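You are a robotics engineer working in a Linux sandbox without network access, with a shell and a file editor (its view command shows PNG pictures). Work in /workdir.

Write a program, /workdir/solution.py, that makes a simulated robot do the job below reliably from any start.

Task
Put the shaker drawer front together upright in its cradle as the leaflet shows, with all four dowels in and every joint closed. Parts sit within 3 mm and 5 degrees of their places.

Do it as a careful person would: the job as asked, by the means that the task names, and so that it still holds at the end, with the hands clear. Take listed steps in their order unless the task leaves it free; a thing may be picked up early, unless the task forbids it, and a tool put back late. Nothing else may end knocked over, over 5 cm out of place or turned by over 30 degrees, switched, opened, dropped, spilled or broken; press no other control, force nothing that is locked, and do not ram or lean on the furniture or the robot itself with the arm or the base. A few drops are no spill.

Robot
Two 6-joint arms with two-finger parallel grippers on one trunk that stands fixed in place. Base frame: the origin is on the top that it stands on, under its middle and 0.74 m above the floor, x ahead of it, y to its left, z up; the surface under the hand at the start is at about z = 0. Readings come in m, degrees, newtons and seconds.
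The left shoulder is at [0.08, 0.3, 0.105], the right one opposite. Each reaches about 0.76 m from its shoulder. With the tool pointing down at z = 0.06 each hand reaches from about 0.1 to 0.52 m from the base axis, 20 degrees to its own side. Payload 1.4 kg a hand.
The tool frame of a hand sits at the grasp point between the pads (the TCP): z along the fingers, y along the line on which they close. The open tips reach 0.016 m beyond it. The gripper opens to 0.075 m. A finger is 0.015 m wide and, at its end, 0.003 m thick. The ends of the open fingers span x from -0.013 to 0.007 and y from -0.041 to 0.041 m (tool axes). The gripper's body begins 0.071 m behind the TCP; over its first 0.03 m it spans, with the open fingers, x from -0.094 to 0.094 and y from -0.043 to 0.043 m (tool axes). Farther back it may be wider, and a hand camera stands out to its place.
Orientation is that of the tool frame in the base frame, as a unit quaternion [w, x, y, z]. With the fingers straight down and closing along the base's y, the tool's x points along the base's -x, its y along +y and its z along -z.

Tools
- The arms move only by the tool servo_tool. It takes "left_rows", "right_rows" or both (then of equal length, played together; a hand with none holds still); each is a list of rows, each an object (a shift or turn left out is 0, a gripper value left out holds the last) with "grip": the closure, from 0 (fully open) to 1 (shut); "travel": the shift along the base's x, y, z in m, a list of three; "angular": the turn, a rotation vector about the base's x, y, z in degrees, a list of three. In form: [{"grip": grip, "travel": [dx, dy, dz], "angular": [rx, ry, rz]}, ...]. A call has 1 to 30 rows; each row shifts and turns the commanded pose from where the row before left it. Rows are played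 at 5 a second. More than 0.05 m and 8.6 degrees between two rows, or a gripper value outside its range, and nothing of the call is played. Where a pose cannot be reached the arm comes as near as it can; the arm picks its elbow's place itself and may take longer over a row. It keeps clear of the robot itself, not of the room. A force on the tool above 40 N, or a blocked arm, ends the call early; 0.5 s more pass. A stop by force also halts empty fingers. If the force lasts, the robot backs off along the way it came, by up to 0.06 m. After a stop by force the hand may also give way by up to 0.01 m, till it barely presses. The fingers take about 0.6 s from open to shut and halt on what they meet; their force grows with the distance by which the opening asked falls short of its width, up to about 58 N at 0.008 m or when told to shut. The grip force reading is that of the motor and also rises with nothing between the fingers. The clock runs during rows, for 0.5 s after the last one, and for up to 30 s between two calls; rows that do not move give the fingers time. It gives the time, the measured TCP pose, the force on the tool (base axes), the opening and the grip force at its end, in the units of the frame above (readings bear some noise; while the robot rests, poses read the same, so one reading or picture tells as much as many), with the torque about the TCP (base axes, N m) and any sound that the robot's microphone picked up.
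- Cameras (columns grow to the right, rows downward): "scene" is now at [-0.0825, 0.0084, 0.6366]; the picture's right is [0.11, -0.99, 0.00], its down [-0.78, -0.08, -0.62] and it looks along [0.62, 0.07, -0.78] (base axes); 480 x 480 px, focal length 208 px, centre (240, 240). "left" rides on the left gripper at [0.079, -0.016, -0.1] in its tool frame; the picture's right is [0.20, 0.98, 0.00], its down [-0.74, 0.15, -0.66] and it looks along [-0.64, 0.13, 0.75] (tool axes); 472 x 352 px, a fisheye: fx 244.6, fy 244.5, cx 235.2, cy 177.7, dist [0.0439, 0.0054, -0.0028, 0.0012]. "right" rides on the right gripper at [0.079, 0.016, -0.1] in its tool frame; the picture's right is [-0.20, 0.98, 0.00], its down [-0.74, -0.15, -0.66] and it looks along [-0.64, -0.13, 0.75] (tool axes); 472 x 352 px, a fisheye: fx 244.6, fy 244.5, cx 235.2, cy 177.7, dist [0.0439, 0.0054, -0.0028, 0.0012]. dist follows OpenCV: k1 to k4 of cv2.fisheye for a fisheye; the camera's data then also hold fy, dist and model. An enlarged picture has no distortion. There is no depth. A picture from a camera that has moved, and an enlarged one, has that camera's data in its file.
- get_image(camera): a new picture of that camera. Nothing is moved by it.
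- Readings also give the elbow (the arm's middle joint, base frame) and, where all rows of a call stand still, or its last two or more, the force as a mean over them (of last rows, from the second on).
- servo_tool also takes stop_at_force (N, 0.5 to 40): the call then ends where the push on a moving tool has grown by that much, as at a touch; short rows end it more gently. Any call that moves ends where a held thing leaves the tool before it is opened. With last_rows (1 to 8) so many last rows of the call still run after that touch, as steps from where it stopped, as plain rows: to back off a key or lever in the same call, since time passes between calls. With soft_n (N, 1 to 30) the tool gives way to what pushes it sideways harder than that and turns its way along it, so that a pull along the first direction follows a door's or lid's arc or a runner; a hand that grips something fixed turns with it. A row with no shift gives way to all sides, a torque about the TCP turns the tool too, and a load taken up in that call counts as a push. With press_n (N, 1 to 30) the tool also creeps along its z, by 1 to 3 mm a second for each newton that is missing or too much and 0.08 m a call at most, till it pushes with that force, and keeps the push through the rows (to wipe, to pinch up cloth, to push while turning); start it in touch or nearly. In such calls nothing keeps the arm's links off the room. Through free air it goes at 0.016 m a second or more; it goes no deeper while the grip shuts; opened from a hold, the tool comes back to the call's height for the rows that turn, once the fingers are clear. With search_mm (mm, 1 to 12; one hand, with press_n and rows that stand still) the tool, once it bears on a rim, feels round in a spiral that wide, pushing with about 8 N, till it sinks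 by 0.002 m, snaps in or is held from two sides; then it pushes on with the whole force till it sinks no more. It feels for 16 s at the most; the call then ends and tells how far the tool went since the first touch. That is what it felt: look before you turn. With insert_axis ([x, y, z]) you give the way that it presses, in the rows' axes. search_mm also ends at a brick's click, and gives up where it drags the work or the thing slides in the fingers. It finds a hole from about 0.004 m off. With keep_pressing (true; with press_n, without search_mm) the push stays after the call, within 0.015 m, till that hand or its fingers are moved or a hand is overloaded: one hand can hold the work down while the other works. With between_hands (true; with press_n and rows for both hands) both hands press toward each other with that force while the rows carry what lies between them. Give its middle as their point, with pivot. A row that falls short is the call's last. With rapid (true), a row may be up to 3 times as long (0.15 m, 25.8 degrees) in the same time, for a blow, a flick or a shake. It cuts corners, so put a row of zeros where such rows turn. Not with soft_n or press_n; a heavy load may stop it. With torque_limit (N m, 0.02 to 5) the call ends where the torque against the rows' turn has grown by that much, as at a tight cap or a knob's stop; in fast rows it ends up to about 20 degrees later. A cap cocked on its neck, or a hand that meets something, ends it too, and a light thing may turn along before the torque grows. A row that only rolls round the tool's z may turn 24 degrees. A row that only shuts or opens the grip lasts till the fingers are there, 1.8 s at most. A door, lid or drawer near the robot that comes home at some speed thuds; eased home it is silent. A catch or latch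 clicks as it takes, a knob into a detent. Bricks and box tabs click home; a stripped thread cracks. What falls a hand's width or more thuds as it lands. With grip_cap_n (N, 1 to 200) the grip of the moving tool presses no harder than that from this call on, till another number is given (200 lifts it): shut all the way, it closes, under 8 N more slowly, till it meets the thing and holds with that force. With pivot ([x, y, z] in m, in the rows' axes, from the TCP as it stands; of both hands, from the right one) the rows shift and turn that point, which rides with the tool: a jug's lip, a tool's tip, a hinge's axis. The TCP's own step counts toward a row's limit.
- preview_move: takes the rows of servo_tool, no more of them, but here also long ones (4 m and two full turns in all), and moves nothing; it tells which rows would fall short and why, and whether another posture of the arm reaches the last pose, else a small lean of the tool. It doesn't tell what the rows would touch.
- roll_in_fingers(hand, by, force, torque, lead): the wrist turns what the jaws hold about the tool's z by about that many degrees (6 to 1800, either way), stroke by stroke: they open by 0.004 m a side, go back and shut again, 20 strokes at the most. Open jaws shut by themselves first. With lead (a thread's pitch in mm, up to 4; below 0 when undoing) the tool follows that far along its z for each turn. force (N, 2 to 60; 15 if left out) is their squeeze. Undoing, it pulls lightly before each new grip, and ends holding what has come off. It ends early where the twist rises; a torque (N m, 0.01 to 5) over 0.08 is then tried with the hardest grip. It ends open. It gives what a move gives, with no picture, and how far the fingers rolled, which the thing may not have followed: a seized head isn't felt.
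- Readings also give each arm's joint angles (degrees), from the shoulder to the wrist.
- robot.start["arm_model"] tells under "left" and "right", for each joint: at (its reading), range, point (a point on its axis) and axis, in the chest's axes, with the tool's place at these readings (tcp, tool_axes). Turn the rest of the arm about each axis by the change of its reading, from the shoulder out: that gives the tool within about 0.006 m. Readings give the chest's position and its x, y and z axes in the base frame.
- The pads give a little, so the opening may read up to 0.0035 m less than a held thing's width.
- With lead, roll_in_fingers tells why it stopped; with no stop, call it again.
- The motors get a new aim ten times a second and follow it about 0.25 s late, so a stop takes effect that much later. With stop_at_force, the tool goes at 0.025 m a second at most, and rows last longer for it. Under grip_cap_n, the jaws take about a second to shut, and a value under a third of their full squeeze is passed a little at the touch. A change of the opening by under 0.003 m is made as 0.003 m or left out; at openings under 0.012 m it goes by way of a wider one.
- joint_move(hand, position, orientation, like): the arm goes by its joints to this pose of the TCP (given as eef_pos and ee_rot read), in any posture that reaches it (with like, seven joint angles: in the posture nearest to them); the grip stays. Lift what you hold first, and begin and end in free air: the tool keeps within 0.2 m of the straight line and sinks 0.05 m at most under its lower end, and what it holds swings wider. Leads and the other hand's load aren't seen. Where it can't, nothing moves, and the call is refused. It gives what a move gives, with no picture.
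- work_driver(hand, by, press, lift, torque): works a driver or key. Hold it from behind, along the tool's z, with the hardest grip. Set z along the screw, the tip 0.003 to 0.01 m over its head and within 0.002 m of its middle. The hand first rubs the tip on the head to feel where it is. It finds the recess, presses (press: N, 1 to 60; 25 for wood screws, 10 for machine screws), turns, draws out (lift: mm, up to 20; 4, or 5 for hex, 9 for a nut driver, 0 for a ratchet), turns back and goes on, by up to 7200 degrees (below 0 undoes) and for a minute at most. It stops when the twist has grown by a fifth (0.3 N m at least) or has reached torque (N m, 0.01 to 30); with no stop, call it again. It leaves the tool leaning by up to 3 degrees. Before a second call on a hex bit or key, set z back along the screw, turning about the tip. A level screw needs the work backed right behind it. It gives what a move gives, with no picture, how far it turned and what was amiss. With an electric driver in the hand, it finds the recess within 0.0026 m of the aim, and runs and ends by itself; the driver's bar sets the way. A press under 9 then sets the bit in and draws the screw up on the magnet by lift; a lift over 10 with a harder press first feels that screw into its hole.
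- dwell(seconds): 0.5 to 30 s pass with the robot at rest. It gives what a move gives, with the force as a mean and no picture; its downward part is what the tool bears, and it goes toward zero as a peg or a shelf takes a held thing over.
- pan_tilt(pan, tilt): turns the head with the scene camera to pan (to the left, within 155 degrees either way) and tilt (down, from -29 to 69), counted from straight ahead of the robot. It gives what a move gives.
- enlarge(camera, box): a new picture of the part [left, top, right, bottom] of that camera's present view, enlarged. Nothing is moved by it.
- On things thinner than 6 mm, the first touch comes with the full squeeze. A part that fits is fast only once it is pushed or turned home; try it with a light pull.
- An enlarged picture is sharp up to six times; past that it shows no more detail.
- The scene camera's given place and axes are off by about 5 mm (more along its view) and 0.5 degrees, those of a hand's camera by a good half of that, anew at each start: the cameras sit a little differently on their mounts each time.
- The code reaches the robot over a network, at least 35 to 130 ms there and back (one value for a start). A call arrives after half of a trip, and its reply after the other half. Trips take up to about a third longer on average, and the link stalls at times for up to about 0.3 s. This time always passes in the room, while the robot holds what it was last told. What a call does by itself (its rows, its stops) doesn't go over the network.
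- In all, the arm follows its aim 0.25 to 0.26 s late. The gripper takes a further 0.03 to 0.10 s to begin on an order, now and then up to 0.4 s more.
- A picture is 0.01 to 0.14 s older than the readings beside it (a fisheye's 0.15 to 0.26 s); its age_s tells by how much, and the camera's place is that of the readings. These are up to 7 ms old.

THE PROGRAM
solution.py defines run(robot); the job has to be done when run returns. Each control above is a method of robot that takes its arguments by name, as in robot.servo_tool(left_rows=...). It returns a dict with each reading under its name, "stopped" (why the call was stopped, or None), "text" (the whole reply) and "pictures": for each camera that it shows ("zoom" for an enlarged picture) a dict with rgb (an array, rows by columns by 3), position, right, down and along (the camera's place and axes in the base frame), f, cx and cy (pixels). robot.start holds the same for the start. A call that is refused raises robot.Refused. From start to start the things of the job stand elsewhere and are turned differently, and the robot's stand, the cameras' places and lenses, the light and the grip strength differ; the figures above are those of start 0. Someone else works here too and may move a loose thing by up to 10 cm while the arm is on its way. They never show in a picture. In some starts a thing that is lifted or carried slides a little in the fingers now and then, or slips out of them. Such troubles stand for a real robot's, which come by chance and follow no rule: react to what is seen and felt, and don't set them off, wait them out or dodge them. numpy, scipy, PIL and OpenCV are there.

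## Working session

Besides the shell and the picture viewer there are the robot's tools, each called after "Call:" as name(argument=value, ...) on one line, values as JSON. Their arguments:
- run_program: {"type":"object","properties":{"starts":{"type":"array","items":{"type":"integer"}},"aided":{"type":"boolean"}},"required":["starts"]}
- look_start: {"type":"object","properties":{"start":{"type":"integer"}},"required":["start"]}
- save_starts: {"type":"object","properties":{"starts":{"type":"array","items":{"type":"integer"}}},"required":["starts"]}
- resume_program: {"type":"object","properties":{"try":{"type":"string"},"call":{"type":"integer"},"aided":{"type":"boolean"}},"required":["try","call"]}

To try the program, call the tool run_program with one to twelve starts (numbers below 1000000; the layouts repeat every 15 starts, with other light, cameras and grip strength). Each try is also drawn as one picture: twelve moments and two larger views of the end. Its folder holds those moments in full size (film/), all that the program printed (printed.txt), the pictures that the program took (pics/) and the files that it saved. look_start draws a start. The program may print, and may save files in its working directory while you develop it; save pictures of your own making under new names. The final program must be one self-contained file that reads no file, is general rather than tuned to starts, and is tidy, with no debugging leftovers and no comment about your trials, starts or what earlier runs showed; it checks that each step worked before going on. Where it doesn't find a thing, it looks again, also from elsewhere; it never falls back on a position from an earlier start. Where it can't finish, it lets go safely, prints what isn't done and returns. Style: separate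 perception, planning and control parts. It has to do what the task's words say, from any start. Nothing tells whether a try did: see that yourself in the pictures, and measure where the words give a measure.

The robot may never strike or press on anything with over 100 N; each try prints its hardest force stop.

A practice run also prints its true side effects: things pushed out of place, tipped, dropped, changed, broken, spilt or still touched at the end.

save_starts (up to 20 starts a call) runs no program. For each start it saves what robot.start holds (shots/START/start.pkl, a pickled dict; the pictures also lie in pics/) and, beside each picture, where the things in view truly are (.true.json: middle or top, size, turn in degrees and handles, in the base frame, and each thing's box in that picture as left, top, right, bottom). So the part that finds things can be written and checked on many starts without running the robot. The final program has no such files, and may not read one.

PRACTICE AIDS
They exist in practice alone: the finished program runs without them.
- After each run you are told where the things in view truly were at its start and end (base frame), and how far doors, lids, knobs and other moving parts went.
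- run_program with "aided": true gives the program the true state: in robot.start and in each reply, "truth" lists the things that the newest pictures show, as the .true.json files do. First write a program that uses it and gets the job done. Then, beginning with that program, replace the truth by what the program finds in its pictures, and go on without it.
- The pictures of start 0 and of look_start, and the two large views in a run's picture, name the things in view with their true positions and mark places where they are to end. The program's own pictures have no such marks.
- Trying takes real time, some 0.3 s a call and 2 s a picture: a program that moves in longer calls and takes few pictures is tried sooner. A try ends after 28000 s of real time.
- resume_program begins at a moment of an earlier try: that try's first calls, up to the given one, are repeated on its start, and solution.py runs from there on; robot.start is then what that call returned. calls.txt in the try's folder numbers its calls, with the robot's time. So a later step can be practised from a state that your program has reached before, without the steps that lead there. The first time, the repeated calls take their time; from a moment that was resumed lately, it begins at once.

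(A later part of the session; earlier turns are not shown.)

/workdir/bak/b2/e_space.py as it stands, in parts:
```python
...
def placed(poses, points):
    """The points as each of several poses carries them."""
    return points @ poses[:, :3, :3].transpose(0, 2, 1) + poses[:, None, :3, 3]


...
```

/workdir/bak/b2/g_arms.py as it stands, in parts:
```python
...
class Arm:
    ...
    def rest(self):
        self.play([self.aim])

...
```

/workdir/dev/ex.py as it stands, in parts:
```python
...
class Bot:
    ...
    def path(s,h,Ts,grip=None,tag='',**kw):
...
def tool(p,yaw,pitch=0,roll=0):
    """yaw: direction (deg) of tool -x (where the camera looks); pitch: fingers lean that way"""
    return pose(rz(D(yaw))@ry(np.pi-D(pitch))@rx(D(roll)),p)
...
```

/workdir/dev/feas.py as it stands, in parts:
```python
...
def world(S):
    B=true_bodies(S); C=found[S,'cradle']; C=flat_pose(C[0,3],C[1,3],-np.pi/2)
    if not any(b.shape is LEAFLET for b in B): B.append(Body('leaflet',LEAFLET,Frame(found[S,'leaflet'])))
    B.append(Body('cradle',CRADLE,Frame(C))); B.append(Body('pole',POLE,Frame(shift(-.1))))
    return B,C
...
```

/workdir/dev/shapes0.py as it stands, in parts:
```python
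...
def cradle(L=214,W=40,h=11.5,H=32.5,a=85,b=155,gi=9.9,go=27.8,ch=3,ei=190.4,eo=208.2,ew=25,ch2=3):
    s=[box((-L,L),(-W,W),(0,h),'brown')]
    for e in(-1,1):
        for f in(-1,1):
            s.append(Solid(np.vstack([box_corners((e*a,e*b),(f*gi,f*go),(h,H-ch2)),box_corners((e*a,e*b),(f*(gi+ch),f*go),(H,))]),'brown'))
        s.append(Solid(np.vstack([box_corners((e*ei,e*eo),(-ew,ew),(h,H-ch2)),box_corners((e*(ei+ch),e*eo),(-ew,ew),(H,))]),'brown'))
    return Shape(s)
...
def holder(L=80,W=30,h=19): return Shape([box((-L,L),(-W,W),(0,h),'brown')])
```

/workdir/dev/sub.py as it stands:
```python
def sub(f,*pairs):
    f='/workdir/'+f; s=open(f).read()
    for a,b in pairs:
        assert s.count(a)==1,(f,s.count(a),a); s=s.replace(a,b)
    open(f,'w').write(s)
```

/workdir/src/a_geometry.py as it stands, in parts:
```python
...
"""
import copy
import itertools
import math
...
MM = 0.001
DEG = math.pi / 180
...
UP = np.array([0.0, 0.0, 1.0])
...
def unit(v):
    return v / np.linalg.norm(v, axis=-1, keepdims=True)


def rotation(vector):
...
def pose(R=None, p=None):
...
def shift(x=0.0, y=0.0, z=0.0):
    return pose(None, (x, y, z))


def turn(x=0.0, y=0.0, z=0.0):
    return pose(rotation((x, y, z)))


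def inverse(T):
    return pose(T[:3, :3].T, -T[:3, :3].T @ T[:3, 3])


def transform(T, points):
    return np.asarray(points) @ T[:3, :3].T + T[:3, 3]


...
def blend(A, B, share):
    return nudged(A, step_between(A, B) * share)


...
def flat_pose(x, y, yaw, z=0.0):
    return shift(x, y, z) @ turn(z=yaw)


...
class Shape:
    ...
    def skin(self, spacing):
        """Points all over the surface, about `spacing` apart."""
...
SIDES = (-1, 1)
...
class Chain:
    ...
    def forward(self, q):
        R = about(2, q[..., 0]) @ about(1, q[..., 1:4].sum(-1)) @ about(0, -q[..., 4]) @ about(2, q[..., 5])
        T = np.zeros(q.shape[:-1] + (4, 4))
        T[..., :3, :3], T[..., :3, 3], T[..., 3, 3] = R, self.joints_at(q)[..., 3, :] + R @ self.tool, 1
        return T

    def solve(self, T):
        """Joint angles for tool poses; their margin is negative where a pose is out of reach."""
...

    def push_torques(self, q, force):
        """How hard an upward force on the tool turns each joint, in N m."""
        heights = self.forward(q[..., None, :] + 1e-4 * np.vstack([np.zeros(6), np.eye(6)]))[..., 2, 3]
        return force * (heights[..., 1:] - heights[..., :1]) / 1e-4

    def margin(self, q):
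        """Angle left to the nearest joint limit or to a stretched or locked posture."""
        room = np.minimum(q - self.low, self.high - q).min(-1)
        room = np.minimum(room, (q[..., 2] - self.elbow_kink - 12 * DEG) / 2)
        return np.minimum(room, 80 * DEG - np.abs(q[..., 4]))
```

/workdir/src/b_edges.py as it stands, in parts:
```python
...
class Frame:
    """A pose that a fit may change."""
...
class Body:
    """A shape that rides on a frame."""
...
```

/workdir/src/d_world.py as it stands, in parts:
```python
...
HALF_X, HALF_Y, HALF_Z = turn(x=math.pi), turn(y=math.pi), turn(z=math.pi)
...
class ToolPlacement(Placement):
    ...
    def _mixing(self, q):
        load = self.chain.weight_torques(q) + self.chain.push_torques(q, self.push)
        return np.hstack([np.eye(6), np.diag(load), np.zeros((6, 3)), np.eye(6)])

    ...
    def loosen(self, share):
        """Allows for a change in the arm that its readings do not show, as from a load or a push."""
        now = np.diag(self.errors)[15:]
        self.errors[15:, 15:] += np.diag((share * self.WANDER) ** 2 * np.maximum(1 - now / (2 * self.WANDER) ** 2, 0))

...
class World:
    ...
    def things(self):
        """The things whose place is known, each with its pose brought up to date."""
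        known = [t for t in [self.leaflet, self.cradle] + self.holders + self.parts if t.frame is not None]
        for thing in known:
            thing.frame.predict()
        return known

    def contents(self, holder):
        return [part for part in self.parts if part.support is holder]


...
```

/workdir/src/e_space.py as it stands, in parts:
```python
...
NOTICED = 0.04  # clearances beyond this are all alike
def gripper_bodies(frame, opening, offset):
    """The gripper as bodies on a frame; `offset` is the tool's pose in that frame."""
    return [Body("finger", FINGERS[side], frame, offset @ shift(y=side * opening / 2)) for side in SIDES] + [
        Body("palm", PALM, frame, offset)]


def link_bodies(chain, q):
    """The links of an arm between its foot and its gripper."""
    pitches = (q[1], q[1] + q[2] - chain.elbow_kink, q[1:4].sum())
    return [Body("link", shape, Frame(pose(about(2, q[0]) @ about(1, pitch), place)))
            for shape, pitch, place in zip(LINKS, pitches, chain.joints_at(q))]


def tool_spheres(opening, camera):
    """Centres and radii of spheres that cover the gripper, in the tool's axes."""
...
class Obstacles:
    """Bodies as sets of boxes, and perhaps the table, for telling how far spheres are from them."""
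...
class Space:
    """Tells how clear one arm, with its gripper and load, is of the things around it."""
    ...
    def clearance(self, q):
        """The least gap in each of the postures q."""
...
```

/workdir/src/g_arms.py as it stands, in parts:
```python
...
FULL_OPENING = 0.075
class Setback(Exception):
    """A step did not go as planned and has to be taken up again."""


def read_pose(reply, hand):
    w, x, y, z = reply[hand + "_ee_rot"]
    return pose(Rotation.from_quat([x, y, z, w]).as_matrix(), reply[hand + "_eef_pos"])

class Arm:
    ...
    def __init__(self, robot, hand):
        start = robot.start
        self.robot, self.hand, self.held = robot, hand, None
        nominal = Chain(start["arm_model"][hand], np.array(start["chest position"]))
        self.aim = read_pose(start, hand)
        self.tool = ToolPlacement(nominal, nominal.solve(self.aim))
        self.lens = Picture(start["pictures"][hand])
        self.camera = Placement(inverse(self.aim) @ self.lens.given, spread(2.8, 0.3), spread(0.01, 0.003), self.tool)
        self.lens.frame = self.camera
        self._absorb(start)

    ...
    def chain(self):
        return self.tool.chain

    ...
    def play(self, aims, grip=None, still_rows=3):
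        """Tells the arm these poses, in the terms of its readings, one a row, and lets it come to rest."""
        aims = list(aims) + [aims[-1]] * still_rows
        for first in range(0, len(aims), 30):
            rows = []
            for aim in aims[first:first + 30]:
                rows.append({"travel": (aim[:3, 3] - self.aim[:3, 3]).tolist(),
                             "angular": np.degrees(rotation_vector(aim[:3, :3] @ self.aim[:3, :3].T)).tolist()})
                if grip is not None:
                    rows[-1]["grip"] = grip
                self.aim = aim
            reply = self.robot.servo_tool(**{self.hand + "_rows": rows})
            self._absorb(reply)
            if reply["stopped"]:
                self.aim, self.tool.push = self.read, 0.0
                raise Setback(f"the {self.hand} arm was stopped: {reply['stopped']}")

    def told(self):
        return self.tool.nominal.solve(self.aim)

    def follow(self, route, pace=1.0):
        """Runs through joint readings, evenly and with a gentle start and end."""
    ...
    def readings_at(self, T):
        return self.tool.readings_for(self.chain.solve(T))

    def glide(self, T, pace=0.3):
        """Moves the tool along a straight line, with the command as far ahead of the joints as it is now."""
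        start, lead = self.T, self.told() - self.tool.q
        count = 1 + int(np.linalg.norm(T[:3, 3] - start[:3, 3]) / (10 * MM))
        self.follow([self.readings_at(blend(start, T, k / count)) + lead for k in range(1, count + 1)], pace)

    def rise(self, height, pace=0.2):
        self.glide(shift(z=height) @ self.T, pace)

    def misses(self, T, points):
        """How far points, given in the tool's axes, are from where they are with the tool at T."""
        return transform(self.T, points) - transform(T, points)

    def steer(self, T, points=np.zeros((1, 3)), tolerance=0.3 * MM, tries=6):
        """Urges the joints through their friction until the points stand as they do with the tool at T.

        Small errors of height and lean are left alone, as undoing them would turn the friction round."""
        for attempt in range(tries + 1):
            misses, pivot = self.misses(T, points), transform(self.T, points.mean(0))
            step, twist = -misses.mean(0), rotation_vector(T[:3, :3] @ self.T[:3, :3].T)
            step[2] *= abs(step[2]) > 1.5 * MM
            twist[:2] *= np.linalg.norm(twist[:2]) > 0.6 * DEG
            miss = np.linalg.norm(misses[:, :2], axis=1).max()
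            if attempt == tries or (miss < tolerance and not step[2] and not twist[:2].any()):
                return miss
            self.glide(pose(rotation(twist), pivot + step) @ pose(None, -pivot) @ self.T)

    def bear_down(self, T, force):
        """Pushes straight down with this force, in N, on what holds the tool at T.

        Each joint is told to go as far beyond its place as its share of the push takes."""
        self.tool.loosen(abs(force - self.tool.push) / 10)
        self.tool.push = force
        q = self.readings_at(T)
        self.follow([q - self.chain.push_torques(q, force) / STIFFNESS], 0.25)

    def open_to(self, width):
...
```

View /workdir/view/m.png

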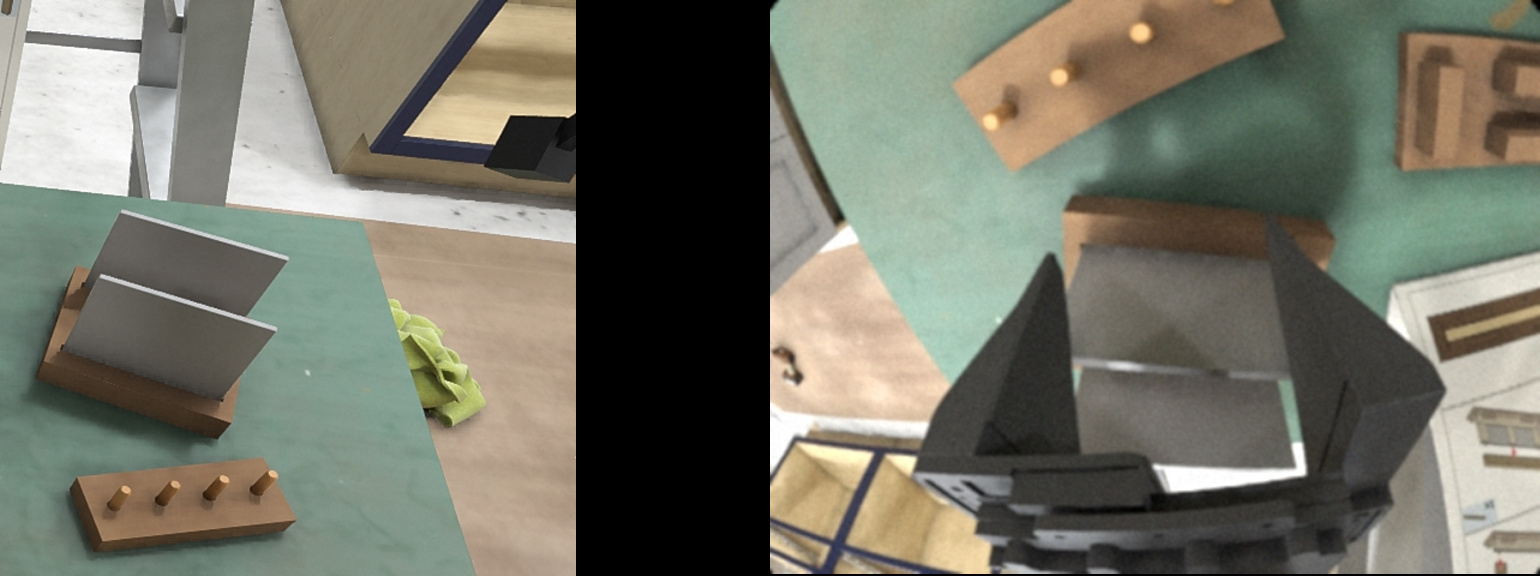

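```bash
cd /workdir; mkdir -p bak/b3; cp src/*.py bak/b3/; cat > src/f_plans.py <<'EOF'
from e_space import *
# ======================================================================================
# Planning: the places of the parts
# ======================================================================================

LOOSE_FIT, TIGHT_FIT = (3.0, 7.0, 12.0, 18.0), (13.0, 19.0, 26.0, 33.0)  # the pushes to try, in N


def about_point(point, T):
    return pose(None, point) @ T @ pose(None, -point)


class Gate:
    """A place where a part on its way down has to enter what takes it, from no more than `play` mm off.

    `aims` lists each slot whose part takes it (None for the cradle) with the x and z of the mouth, in mm.
    The part gets there `height` mm above its seat, `aside` mm along x and tilted by `tilt` degrees about y.
    With a `pivot`, it comes down by turning about a point that many mm along x from the mouth."""

    def __init__(self, aims, height, play, aside=0.0, tilt=0.0, pivot=math.inf, depth=5.0, is_firm=False):
        self.takers = [slot for slot, _, _ in aims]
        self.points = np.array([(x, 0, CRADLE_FLOOR + z) for _, x, z in aims]) * MM
        self.height, self.play, self.aside, self.depth = height * MM, play * MM, aside * MM, depth * MM
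        self.tilt, self.pivot, self.is_firm = tilt * DEG, pivot * MM, is_firm

    def offset(self, above):
        """What takes the part from its seat to where its tips are this high over the mouths, in the cradle's axes."""
        tilted = about_point(self.points[0], turn(y=self.tilt + above / self.pivot))
        return shift(z=above) @ tilted @ shift(self.aside, 0, self.height)

    def mouths(self, cradle):
        """Where the mouths truly are."""
        return np.array([transform(slot.assembly() if slot else cradle.T, point)
                         for slot, point in zip(self.takers, self.points)])

    def axes(self, cradle, bed):
        """The cradle's axes, moved in the level to fit the true mouths and the bottom rail `bed`."""
        found = transform(inverse(cradle.T), self.mouths(cradle))
        span = found[-1] - found[0] if len(found) > 1 else (inverse(cradle.T) @ bed.assembly())[:3, 0]
        return cradle.T @ flat_pose(*found.mean(0)[:2], math.atan2(span[1], span[0])) @ shift(*-self.points.mean(0)[:2])


class Slot:
    """The place of one part, in the cradle's axes, and the gates on the way down to it.

    The part is clear of everything `clear` mm above the first gate."""

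    def __init__(self, name, shape, x, z, gates, clear=0.0, pushes=LOOSE_FIT, attitude=np.eye(4)):
        self.name, self.shape, self.gates, self.clear, self.pushes = name, shape, gates, clear * MM, pushes
        self.nominal = shift(x * MM, 0, (CRADLE_FLOOR + z) * MM) @ attitude
        self.part, self.is_done = None, False

    def assembly(self):
        """The cradle's axes as the part that sits here carries them."""
        return self.part.T @ inverse(self.nominal)


def panel_gates(e, muntin, stile, bed):
    """A panel goes in one corner at a time: first into the muntin's groove, then into the stile's."""
    return [Gate([(muntin, e * 11, 140)], 99, 0.6, aside=e * 1.5, tilt=-e * 7.5, depth=7),
            Gate([(stile, e * 149, 140)], 99, 0.6, tilt=e * 3.0, pivot=-e * 137, is_firm=True),
            Gate([(bed, e * 80, 50)], 9, 0.9, is_firm=True)]


def assembly_steps():
    """The slots in the order of the leaflet."""
    names = {-1: "first", 1: "second"}
    bed = Slot("bottom rail", RAIL, 0, 25, [Gate([(None, e * 180, 22) for e in SIDES], 22, 2.5)])
    lower = {e: Slot(f"{names[e]} lower dowel", DOWEL, e * 165, 50, [Gate([(bed, e * 165, 50)], 19, 1.5)], 0, TIGHT_FIT)
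             for e in SIDES}
    stiles = {e: Slot(f"{names[e]} stile", STILE, e * 165, 95, [Gate([(lower[e], e * 165, 69)], 19, 1.5)], 8,
                      attitude=HALF_Z if e > 0 else np.eye(4)) for e in SIDES}
    muntin = Slot("muntin", MUNTIN, 0, 95, [Gate([(bed, 0, 50)], 8, 1.2)])
    panels = [Slot(f"{names[e]} panel", PANEL, e * 80, 94.05, panel_gates(e, muntin, stiles[e], bed), 8) for e in SIDES]
    upper = {e: Slot(f"{names[e]} upper dowel", DOWEL, e * 165, 140, [Gate([(stiles[e], e * 165, 140)], 19, 1.5)], 8,
                     TIGHT_FIT) for e in SIDES}
    top = Slot("top rail", RAIL, 0, 165, [Gate([(upper[e], e * 165, 159) for e in SIDES], 19, 1.5)], attitude=HALF_X)
    return [bed, *lower.values(), *stiles.values(), muntin, *panels, *upper.values(), top]


# ======================================================================================
# Planning: grasps
# ======================================================================================

FLIPS = np.array([np.eye(4), HALF_X, HALF_Y, HALF_Z])
SYMMETRIES = {RAIL: FLIPS[[0, 3]], STILE: FLIPS[:2], MUNTIN: FLIPS, PANEL: FLIPS,
              DOWEL: np.array([turn(z=a * DEG) @ flip for flip in FLIPS[:2] for a in range(0, 360, 10)])}
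FINGER_ROOM = 16 * MM  # by which the fingers open wider than what they take
PICK_LIFT = 26 * MM
BACK_OFF = 70 * MM  # of a hand from a part that the other hand holds
STIFFNESS = np.array([80.0, 80.0, 80.0, 10.0, 10.0, 10.0])  # of the joints, in N m a radian


class Grasp:
    """A pose of the tool on a part, the width that it holds, and how unwelcome it is."""

    def __init__(self, T, width, cost=0.0):
        self.T, self.width, self.cost = T, width, cost

    def on(self, flip):
        """The same grasp on the part turned over in a way that leaves it looking the same."""
        return Grasp(flip @ self.T, self.width, self.cost)


def pinches(attitude, points, width, tilts, set_back=(0,), cost=0.0):
    """Grasps from above that close along y, at points (x, z) of the part turned into this attitude."""
    return [Grasp(attitude @ shift(x * MM, 0, z * MM) @ turn(y=math.pi - tilt * DEG) @ shift(z=-back * MM), width * MM,
                  cost + (x / 60) ** 2 + min(((tilt - 15) / 30) ** 2, 2.0 + (tilt - 15) / 60) + 0.4 * back)
            for (x, z), tilt, back in itertools.product(points, range(*tilts, 5), set_back)]


def grasps_of(shape):
    quarter, upright = turn(z=math.pi / 2), np.eye(4)
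    along_rail = range(-100, 101, 20)
    if shape is RAIL:
        grasps = [g for flip in FLIPS[:2] for g in pinches(flip, [(x, 6) for x in along_rail], 19, (-20, 70))]
        grasps += [g for e in SIDES for g in pinches(turn(x=e * math.pi / 2), [(x, 4) for x in along_rail[1::2]], 50,
                                                     (-10, 45), cost=3.0)]
    elif shape is STILE:
        grasps = [g for flip in FLIPS[[0, 3]] for g in pinches(flip @ quarter, [(0, 30)], 50, (-20, 135), (0, 4))
                  + pinches(flip, [(0, 30)], 19, (-20, 135), cost=0.5)]
    elif shape is MUNTIN:
        grasps = (pinches(quarter, [(0, 30)], 40, (-20, 135), (0, 4))
                  + pinches(upright, [(0, 30)], 19, (-20, 135), cost=0.5))
    elif shape is PANEL:
        grasps = pinches(upright, list(itertools.product(range(-56, 57, 14), (42, 30, 18, 6))), 5.8, (-30, 115))
    else:
        grasps = pinches(upright, [(0, 15.5)], 9.5, (-20, 135), (0, 7))
    centres, radii = tool_spheres(0.0, np.array([0.079, 0.0, -0.1]))
    behind = radii > 0.01
    gaps = Obstacles([Body("part", shape, Frame(np.eye(4)))]).gaps(
        placed(np.array([g.T for g in grasps]), centres[behind]), radii[behind])
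    return [grasp for grasp, gap in zip(grasps, gaps) if gap > 4 * MM]


GRASPS = {shape: grasps_of(shape) for shape in SYMMETRIES}


def strain(margins, gaps=NOTICED):
    """How unwelcome postures are that come this near to the joints' limits and to other things."""
    cost = (np.maximum(14 * DEG - margins, 0) / (6 * DEG)) ** 2 + (np.maximum(12 * MM - gaps, 0) / (8 * MM)) ** 2
    return np.where((margins > 2 * DEG) & (gaps > 1 * MM), cost, np.inf)


def reach_costs(chain, camera, obstacles, shape, poses, grasps):
    """For each grasp: the least strain of holding the part in all these poses, and the turn of the part, among
    those that leave it looking the same, for which that holds. Without obstacles, only the joints count."""
    flips = SYMMETRIES[shape]
    q = chain.solve(np.array(poses)[:, None, None] @ flips[:, None] @ np.array([grasp.T for grasp in grasps]))
    margins = chain.margin(q).min(0)
    gaps, widths = np.full(margins.shape, NOTICED), np.array([grasp.width for grasp in grasps])
    for width in set(widths) if obstacles else ():
        chosen = (margins > 2 * DEG) & (widths == width)
        if chosen.any():
            space = Space(chain, tool_spheres(width + FINGER_ROOM, camera), obstacles)
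            gaps[chosen] = np.min([space.clearance(postures[chosen]) for postures in q], axis=0)
    costs = strain(margins, gaps) + 0.1 * (q[0, ..., 4] ** 2 + q[0, ..., 5] ** 2)
    return costs.min(0), flips[costs.argmin(0)]


def eased(chain, T):
    """The tool pose T, leaned out from the shoulder as far as the joints need it."""
    out = unit((T[:3, 3] - chain.base) * [1, 1, 0])
    poses = np.array([about_point(T[:3, 3], pose(rotation(np.cross(out, UP) * a * DEG))) @ T for a in range(0, 60, 2)])
    return poses[np.argmax(np.minimum(chain.margin(chain.solve(poses)), 4 * DEG))]
EOF
python - <<'EOF'
import sys; sys.path[:0]=['/workdir/src']
from f_plans import *
np.set_printoptions(precision=1,suppress=True)
S=assembly_steps()
for s in S[6:8]:
    for g in s.gates[:2]:
        for a in (11,3,0,-g.depth*1000):
            T=g.offset(a*MM)@s.nominal
            c=transform(T,np.array([[-68.3,0,-53],[68.3,0,-53]])*MM)/MM-[0,0,151.8]
            print(s.name,a,c[:,[0,2]].ravel())
print({k:len(v) for k,v in zip('rsmpd',GRASPS.values())})
EOF
```

```text
first panel 11 [-148.6   29.2  -13.2   11.3]
first panel 3 [-148.6   21.2  -13.2    3.3]
first panel 0 [-148.6   18.2  -13.2    0.3]
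first panel -7.0 [-148.6   11.2  -13.2   -6.7]
first panel 11 [-148.3   11.   -11.8    7.2]
first panel 3 [-148.3    3.1  -11.8    7.2]
first panel 0 [-148.3    0.1  -11.9    7.2]
first panel -5.0 [-148.3   -4.9  -12.2    7.2]
second panel 11 [ 13.2  11.3 148.6  29.2]
second panel 3 [ 13.2   3.3 148.6  21.2]
second panel 0 [ 13.2   0.3 148.6  18.2]
second panel -7.0 [ 13.2  -6.7 148.6  11.2]
second panel 11 [ 11.8   7.2 148.3  11. ]
second panel 3 [ 11.8   7.2 148.3   3.1]
second panel 0 [ 11.9   7.2 148.3   0.1]
second panel -5.0 [ 12.2   7.2 148.3  -4.9]
{'r': 352, 's': 186, 'm': 93, 'p': 640, 'd': 62}
```

```bash
cd /workdir/dev; python - <<'EOF'
from sub import sub
sub('src/f_plans.py',
("""pivot=math.inf, depth=5.0, is_firm=False):""","""pivot=math.inf, depth=5.0):"""),
("""        self.tilt, self.pivot, self.is_firm = tilt * DEG, pivot * MM, is_firm""","""        self.tilt, self.pivot = tilt * DEG, pivot * MM"""),
('''    """The place of one part, in the cradle's axes, and the gates on the way down to it.

    The part is clear of everything `clear` mm above the first gate."""

    def __init__(self, name, shape, x, z, gates, clear=0.0, pushes=LOOSE_FIT, attitude=np.eye(4)):
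        self.name, self.shape, self.gates, self.clear, self.pushes = name, shape, gates, clear * MM, pushes
''','''    """The place of one part, in the cradle's axes, and the gates through which it has to be aimed on its way.

    The part is clear of everything `clear` mm above the first gate. The last gate, or else `footing`,
    tells where its seat truly is."""

    def __init__(self, name, shape, x, z, gates, clear=0.0, pushes=LOOSE_FIT, attitude=np.eye(4), footing=None):
        self.name, self.shape, self.gates, self.clear, self.pushes = name, shape, gates, clear * MM, pushes
        self.footing = footing or gates[-1]
'''),
('''def panel_gates(e, muntin, stile, bed):''','''def panel_gates(e, muntin, stile):'''),
('''            Gate([(stile, e * 149, 140)], 99, 0.6, tilt=e * 3.0, pivot=-e * 137, is_firm=True),
            Gate([(bed, e * 80, 50)], 9, 0.9, is_firm=True)]''','''            Gate([(stile, e * 149, 140)], 99, 0.6, tilt=-e * 3.0, pivot=-e * 137)]'''),
('''panel_gates(e, muntin, stiles[e], bed), 8) for e in SIDES]''','''panel_gates(e, muntin, stiles[e]), 8,
                   footing=Gate([(bed, e * 80, 50)], 9, 0.6)) for e in SIDES]'''))
sub('src/a_geometry.py',
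('''    def push_torques(self, q, force):
        """How hard an upward force on the tool turns each joint, in N m."""
        heights = self.forward(q[..., None, :] + 1e-4 * np.vstack([np.zeros(6), np.eye(6)]))[..., 2, 3]
        return force * (heights[..., 1:] - heights[..., :1]) / 1e-4
''','''    def force_torques(self, q, force, point=(0.0, 0.0, 0.0)):
        """How hard a force, in the world's axes, on a point of the tool turns each joint, in N m."""
        work = (self.forward(q + 1e-4 * np.vstack([np.zeros(6), np.eye(6)]))[:, :3] @ np.r_[point, 1.0]) @ force
        return (work[1:] - work[0]) / 1e-4
'''))
sub('src/d_world.py',("self.chain.push_torques(q, self.push)","self.chain.force_torques(q, self.push * UP)"))
sub('src/g_arms.py',
('''    """A step did not go as planned and has to be taken up again."""
''','''    """A step did not go as planned and has to be taken up again."""


class Stopped(Setback):
    """The robot ended a move early."""
'''),
("self.robot, self.hand, self.held = robot, hand, None","self.robot, self.hand, self.held, self.lead = robot, hand, None, np.zeros(6)"),
('raise Setback(f"the {self.hand} arm was stopped','raise Stopped(f"the {self.hand} arm was stopped'),
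('''    def glide(self, T, pace=0.3):
        """Moves the tool along a straight line, with the command as far ahead of the joints as it is now."""
        start, lead = self.T, self.told() - self.tool.q
        count = 1 + int(np.linalg.norm(T[:3, 3] - start[:3, 3]) / (10 * MM))
        self.follow([self.readings_at(blend(start, T, k / count)) + lead for k in range(1, count + 1)], pace)

    def rise(self, height, pace=0.2):
        self.glide(shift(z=height) @ self.T, pace)
''','''    def glide(self, T, pace=0.3):
        """Moves the tool along a straight line, with the command as far ahead of the joints as it is now."""
        start, lead = self.T, self.told() - self.tool.q
        count = 1 + int(np.linalg.norm(T[:3, 3] - start[:3, 3]) / (10 * MM))
        poses = [eased(self.chain, blend(start, T, k / count)) for k in range(1, count + 1)]
        self.follow([self.readings_at(between) + lead for between in poses], pace)

    def withdraw(self, way, pace=0.2):
        """Shifts the tool by this much, and makes up for what the joints' friction has held back."""
        goal = pose(None, way) @ self.T
        for _ in range(3):
            if (goal[:3, 3] - self.T[:3, 3]) @ unit(way) > 4 * MM:
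                self.glide(goal, pace)
'''),
('''            if attempt == tries or (miss < tolerance and not step[2] and not twist[:2].any()):
                return miss
''','''            if attempt == tries or (miss < tolerance and not step[2] and not twist[:2].any()):
                self.lead = self.told() - self.tool.q
                return
'''),
('''    def bear_down(self, T, force):
        """Pushes straight down with this force, in N, on what holds the tool at T.

        Each joint is told to go as far beyond its place as its share of the push takes."""
        self.tool.loosen(abs(force - self.tool.push) / 10)
        self.tool.push = force
        q = self.readings_at(T)
        self.follow([q - self.chain.push_torques(q, force) / STIFFNESS], 0.25)
''','''    def pushing(self, T, force, point=(0.0, 0.0, 0.0)):
        """How far each joint is to be told beyond its place for a point of the tool to push with a force."""
        return self.chain.force_torques(self.readings_at(T), force, point) / STIFFNESS

    def bear_down(self, poses, force, pace=0.25):
        """Goes through the tool poses with the lead that it had in free air, pushing down with this force, in N."""
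        self.tool.loosen(abs(force - self.tool.push) / 10)
        self.tool.push = force
        with contextlib.suppress(Stopped):
            self.follow([self.readings_at(T) + self.lead + self.pushing(T, -force * UP) for T in poses], pace)

    def rock(self, T, points, force):
        """Keeps up the push at T while two points of the tool are pushed to and fro, out of step with each other."""
        steady = self.readings_at(T) + self.lead + self.pushing(T, -self.tool.push * UP)
        beats = np.arange(27)[:, None]
        swell = np.minimum(1.0, np.minimum(beats + 1, beats[::-1]) / 5)
        q = steady + swell * sum(np.sin(2 * math.pi * beats / period) * self.pushing(T, force, point)
                                 for point, period in zip(points, (9, 13)))
        with contextlib.suppress(Stopped):
            self.play(self.tool.nominal.forward(q))
'''))
sub('src/a_geometry.py',("import copy\n","import contextlib\nimport copy\n"))
sub('src/f_plans.py',("""    out = unit((T[:3, 3] - chain.base) * [1, 1, 0])
""","""    out = unit((T[:3, 3] - chain.base) * [1, 1, 0])
"""),("4 * DEG))]","2 * DEG))]"))
EOF
cat > ../src/f2_planner.py <<'EOF'
from f_plans import *
# ======================================================================================
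# Planning: which arm takes which part how
# ======================================================================================

HAND_OVER = 2.5  # the costs of these detours, in the terms of `strain`
STOPPING_SHORT = 2.5
SLIDING = 2.0
SHORT = 45 * MM  # how far above its seat a part that is guided may be let go
SLIDE_LIMITS = (38 * MM, 23 * DEG)  # how far from its own place a holder may be left
MEETING_SPACE = np.array([[0.12, -0.12, 0.16], [0.36, 0.12, 0.36]])


class Planner:
    """Weighs the ways in which the two arms can get a part from where it is to its slot."""

    def __init__(self, world, arms, bed, fixtures):
        self.world, self.arms, self.bed, self.fixtures = world, arms, bed, fixtures

    def other(self, arm):
        return self.arms[1 - self.arms.index(arm)]

    def obstacles(self, arm, without=(), other_arm=True):
        bodies = [thing for thing in self.world.things() if thing is not arm.held and thing not in without]
        other = self.other(arm)
        bodies += other.bodies() + [Body("camera", STALK, other.tool)] if other_arm else other.bodies()[-1:]
        return Obstacles(bodies + self.fixtures, self.world.table)

    def space(self, arm, without=()):
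        return Space(arm.chain, arm.spheres(), self.obstacles(arm, without))

    def seat(self, slot):
        self.world.things()
        return slot.footing.axes(self.world.cradle, self.bed) @ slot.nominal

    def at_gate(self, slot, gate, above):
        """The pose of a part whose tips are this high over the mouths of a gate."""
        self.world.things()
        axes = gate.axes(self.world.cradle, self.bed)
        rise = np.mean(gate.mouths(self.world.cradle)[:, 2] - transform(axes, gate.points)[:, 2])
        return shift(z=rise) @ axes @ gate.offset(above) @ slot.nominal

    def holding_costs(self, arm, shape, poses, grasps, without=()):
        obstacles = self.obstacles(arm, without, False)
        return reach_costs(arm.chain, arm.camera.relative[:3, 3], obstacles, shape, poses, grasps)

    def pick_costs(self, arm, part, grasps):
        return self.holding_costs(arm, part.shape, [part.T, shift(z=PICK_LIFT) @ part.T], grasps, [part])

    def place_costs(self, arm, slot, grasps):
        first, last = slot.gates[0], slot.gates[-1]
        way_in = [self.at_gate(slot, first, slot.clear + 6 * MM), self.at_gate(slot, last, 0.0)]
        carried_parts = [other.held for other in self.arms]
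        costs, flips = self.holding_costs(arm, slot.shape, [self.seat(slot)] + way_in, grasps, carried_parts)
        if last.height > 2 * SHORT:
            short, short_flips = self.holding_costs(arm, slot.shape, [shift(z=SHORT) @ self.seat(slot)] + way_in, grasps,
                                                    carried_parts)
            is_better = short + STOPPING_SHORT < costs
            costs[is_better], flips[is_better] = short[is_better] + STOPPING_SHORT, short_flips[is_better]
        return costs + [grasp.cost for grasp in grasps], flips

    def prospects(self, slot):
        """For each arm: the cost of placing with each grasp, and that of doing so after handing over."""
        direct = {arm: self.place_costs(arm, slot, GRASPS[slot.shape])[0] for arm in self.arms}
        return {arm: (direct[arm], HAND_OVER + min(direct[self.other(arm)].min(), HAND_OVER + direct[arm].min()))
                for arm in self.arms}

    @staticmethod
    def onward(prospect, grasps):
        direct, detour = prospect
        return np.minimum(direct, detour + 0.3 * np.array([grasp.cost for grasp in grasps]))

    def loose_parts(self, shape):
        return [part for part in self.world.parts if part.shape is shape and part.slot is None and part.frame]

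    def pick(self, slot, prospects):
        """The cost, the arm, the part and the grasp of the best way to begin; None if there is none."""
        grasps, options = GRASPS[slot.shape], []
        for arm, part in itertools.product(self.arms, self.loose_parts(slot.shape)):
            costs, flips = self.pick_costs(arm, part, grasps)
            costs += self.onward(prospects[arm], grasps)
            best = costs.argmin()
            if np.isfinite(costs[best]):
                options.append((costs[best], arm, part, grasps[best].on(flips[best])))
        return min(options, key=lambda option: option[0], default=None)

    def repick(self, part, goal, without=()):
        """The arm and the grasp for moving a part from where it stands to a pose nearby; None if there is none."""
        grasps, options = GRASPS[part.shape], []
        poses = [part.T, goal, shift(z=PICK_LIFT / 2) @ part.T]
        for arm in self.arms:
            costs, flips = self.holding_costs(arm, part.shape, poses, grasps, [part, *without])
            costs += [grasp.cost for grasp in grasps]
            best = costs.argmin()
            if np.isfinite(costs[best]):
                options.append((costs[best], arm, grasps[best].on(flips[best])))
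        return min(options, key=lambda option: option[0])[1:] if options else None

    def better_place(self, holder, home, prospects):
        """Where near its `home` a holder lets its parts be taken best, one for each of the prospects.

        None if no place is worth the sliding."""
        parts = self.world.contents(holder)
        grasps = GRASPS[parts[0].shape]
        onward = [{arm: self.onward(prospect[arm], grasps) for arm in self.arms} for prospect in prospects]

        def cost_at(T):
            costs = np.full((len(parts), len(onward)), 30.0)
            for (row, part), arm in itertools.product(enumerate(parts), self.arms):
                at = T @ part.frame.relative
                picking = reach_costs(arm.chain, None, None, part.shape, [at, shift(z=PICK_LIFT) @ at], grasps)[0]
                costs[row] = np.minimum(costs[row], [(picking + rest[arm]).min() for rest in onward])
            return min(costs[order, range(len(order))].sum() for order in itertools.permutations(range(len(parts))))

        reach, swing = SLIDE_LIMITS
        others = Obstacles([thing for thing in self.world.things() if thing is not holder and thing not in parts]
                           + [arm.bodies()[-1] for arm in self.arms])
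        rim, options = holder.shape.skin(0.015), [(cost_at(holder.T) - SLIDING, None)]
        shifts = [(0, 0)] + [share * reach * np.array([math.cos(a), math.sin(a)])
                             for share in (0.5, 1.0) for a in np.arange(0, 360, 30) * DEG]
        for (x, y), yaw in itertools.product(shifts, np.linspace(-swing, swing, 7)):
            T = shift(x, y) @ home @ turn(z=yaw)
            gaps = others.gaps(placed(np.array([blend(holder.T, T, share) for share in (0, 0.5, 1)]), rim), 0.0)
            if gaps[1:].min() > min(gaps[0], 12 * MM):
                options.append((cost_at(T) + 0.4 * (math.hypot(x, y) / reach) ** 2 + 0.4 * (yaw / swing) ** 2, T))
        return min(options, key=lambda option: option[0])[1]

    def meeting(self, giver, costs):
        """A posture in which the giver can hand its part over, and the grasp, cheap by `costs`, to take it with."""
        taker, part, random = self.other(giver), giver.held, np.random.default_rng(0)
        options = self._second_grasps(giver, costs, random)
        poses = np.tile(np.eye(4), (20000, 1, 1))
        poses[:, :3, :3] = Rotation.random(len(poses), random_state=0).as_matrix()
        poses[:, :3, 3] = random.uniform(*MEETING_SPACE, (len(poses), 3))
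        poses = poses @ inverse(part.frame.relative)
        backs = np.array([shift(z=-back) for back in (0, BACK_OFF, 1.5 * BACK_OFF)])
        giving = giver.chain.solve(poses @ backs[:2, None])
        chosen = np.flatnonzero(giver.chain.margin(giving).min(0) > 10 * DEG)
        chosen = chosen[Space(giver.chain, giver.spheres(), self.obstacles(giver, (), False)).clearance(giving[0, chosen])
                        > 30 * MM]
        if not options or not len(chosen):
            return None
        giving, poses = giving[:, chosen], poses[chosen]
        targets = (poses @ part.frame.relative)[:, None] @ np.array([grasp.T for grasp in options])
        taking = taker.chain.solve(targets @ backs[:, None, None])
        total = (strain(taker.chain.margin(taking).min(0)) + [grasp.cost for grasp in options]
                 + (strain(giver.chain.margin(giving).min(0)) + poses[:, 2, 2] + 5 * poses[:, 2, 3])[:, None]
                 + targets[..., 2, 2])
        bodies = [thing for thing in self.world.things() if thing is not part] + self.fixtures + giver.bodies()[-1:]
        spheres = tool_spheres(FULL_OPENING, taker.camera.relative[:3, 3])
        for row, column in zip(*np.unravel_index(np.argsort(total, axis=None)[:300], total.shape)):
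            obstacles = Obstacles(bodies + link_bodies(giver.chain, giving[0, row]), self.world.table)
            if np.isfinite(total[row, column]) and Space(taker.chain, spheres, obstacles).clearance(
                    taking[:, row, column]).min() > 25 * MM:
                return giving[0, row], options[column]
        return None

    def _second_grasps(self, giver, costs, random):
        """Grasps, with their costs, for which the giver's fingers leave room."""
        part, here = giver.held, Frame(np.eye(4))
        grasps = [Grasp(flip @ grasp.T, grasp.width, cost) for cost, grasp in zip(costs, GRASPS[part.shape])
                  if cost < costs.min() + 6 for flip in SYMMETRIES[part.shape]]
        grasps = [grasps[i] for i in random.permutation(len(grasps))[:1200]]
        if not grasps:
            return []
        gripper = Obstacles(gripper_bodies(here, giver.opening + FINGER_ROOM, np.eye(4)) + [Body("camera", STALK, here)])
        centres, radii = tool_spheres(grasps[0].width + FINGER_ROOM, self.other(giver).camera.relative[:3, 3])
        poses = part.frame.relative @ np.array([grasp.T for grasp in grasps])
        apart = [poses] + [moved for back in (BACK_OFF / 2, BACK_OFF) for moved in (poses @ shift(z=-back), shift(z=back) @ poses)]
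        gaps = np.min([gripper.gaps(placed(moved, centres), radii) for moved in apart], axis=0)
        for grasp, crowding in zip(grasps, strain(np.inf, gaps / 2)):
            grasp.cost += crowding
        return sorted((grasp for grasp in grasps if np.isfinite(grasp.cost)), key=lambda grasp: grasp.cost)[:60]
EOF
sed -i 's/^from f_plans import \*/from f2_planner import */; /^FULL_OPENING = 0.075$/,+2d' ../src/g_arms.py
sed -i 's/^FINGER_ROOM = 16 \* MM/FULL_OPENING = 75 * MM\nFINGER_ROOM = 16 * MM/' ../src/f_plans.py
head -14 ../src/g_arms.py
```

```text
from f2_planner import *
# ======================================================================================
# Control: the arms
# ======================================================================================

class Setback(Exception):
    """A step did not go as planned and has to be taken up again."""


class Stopped(Setback):
    """The robot ended a move early."""


def read_pose(reply, hand):
```

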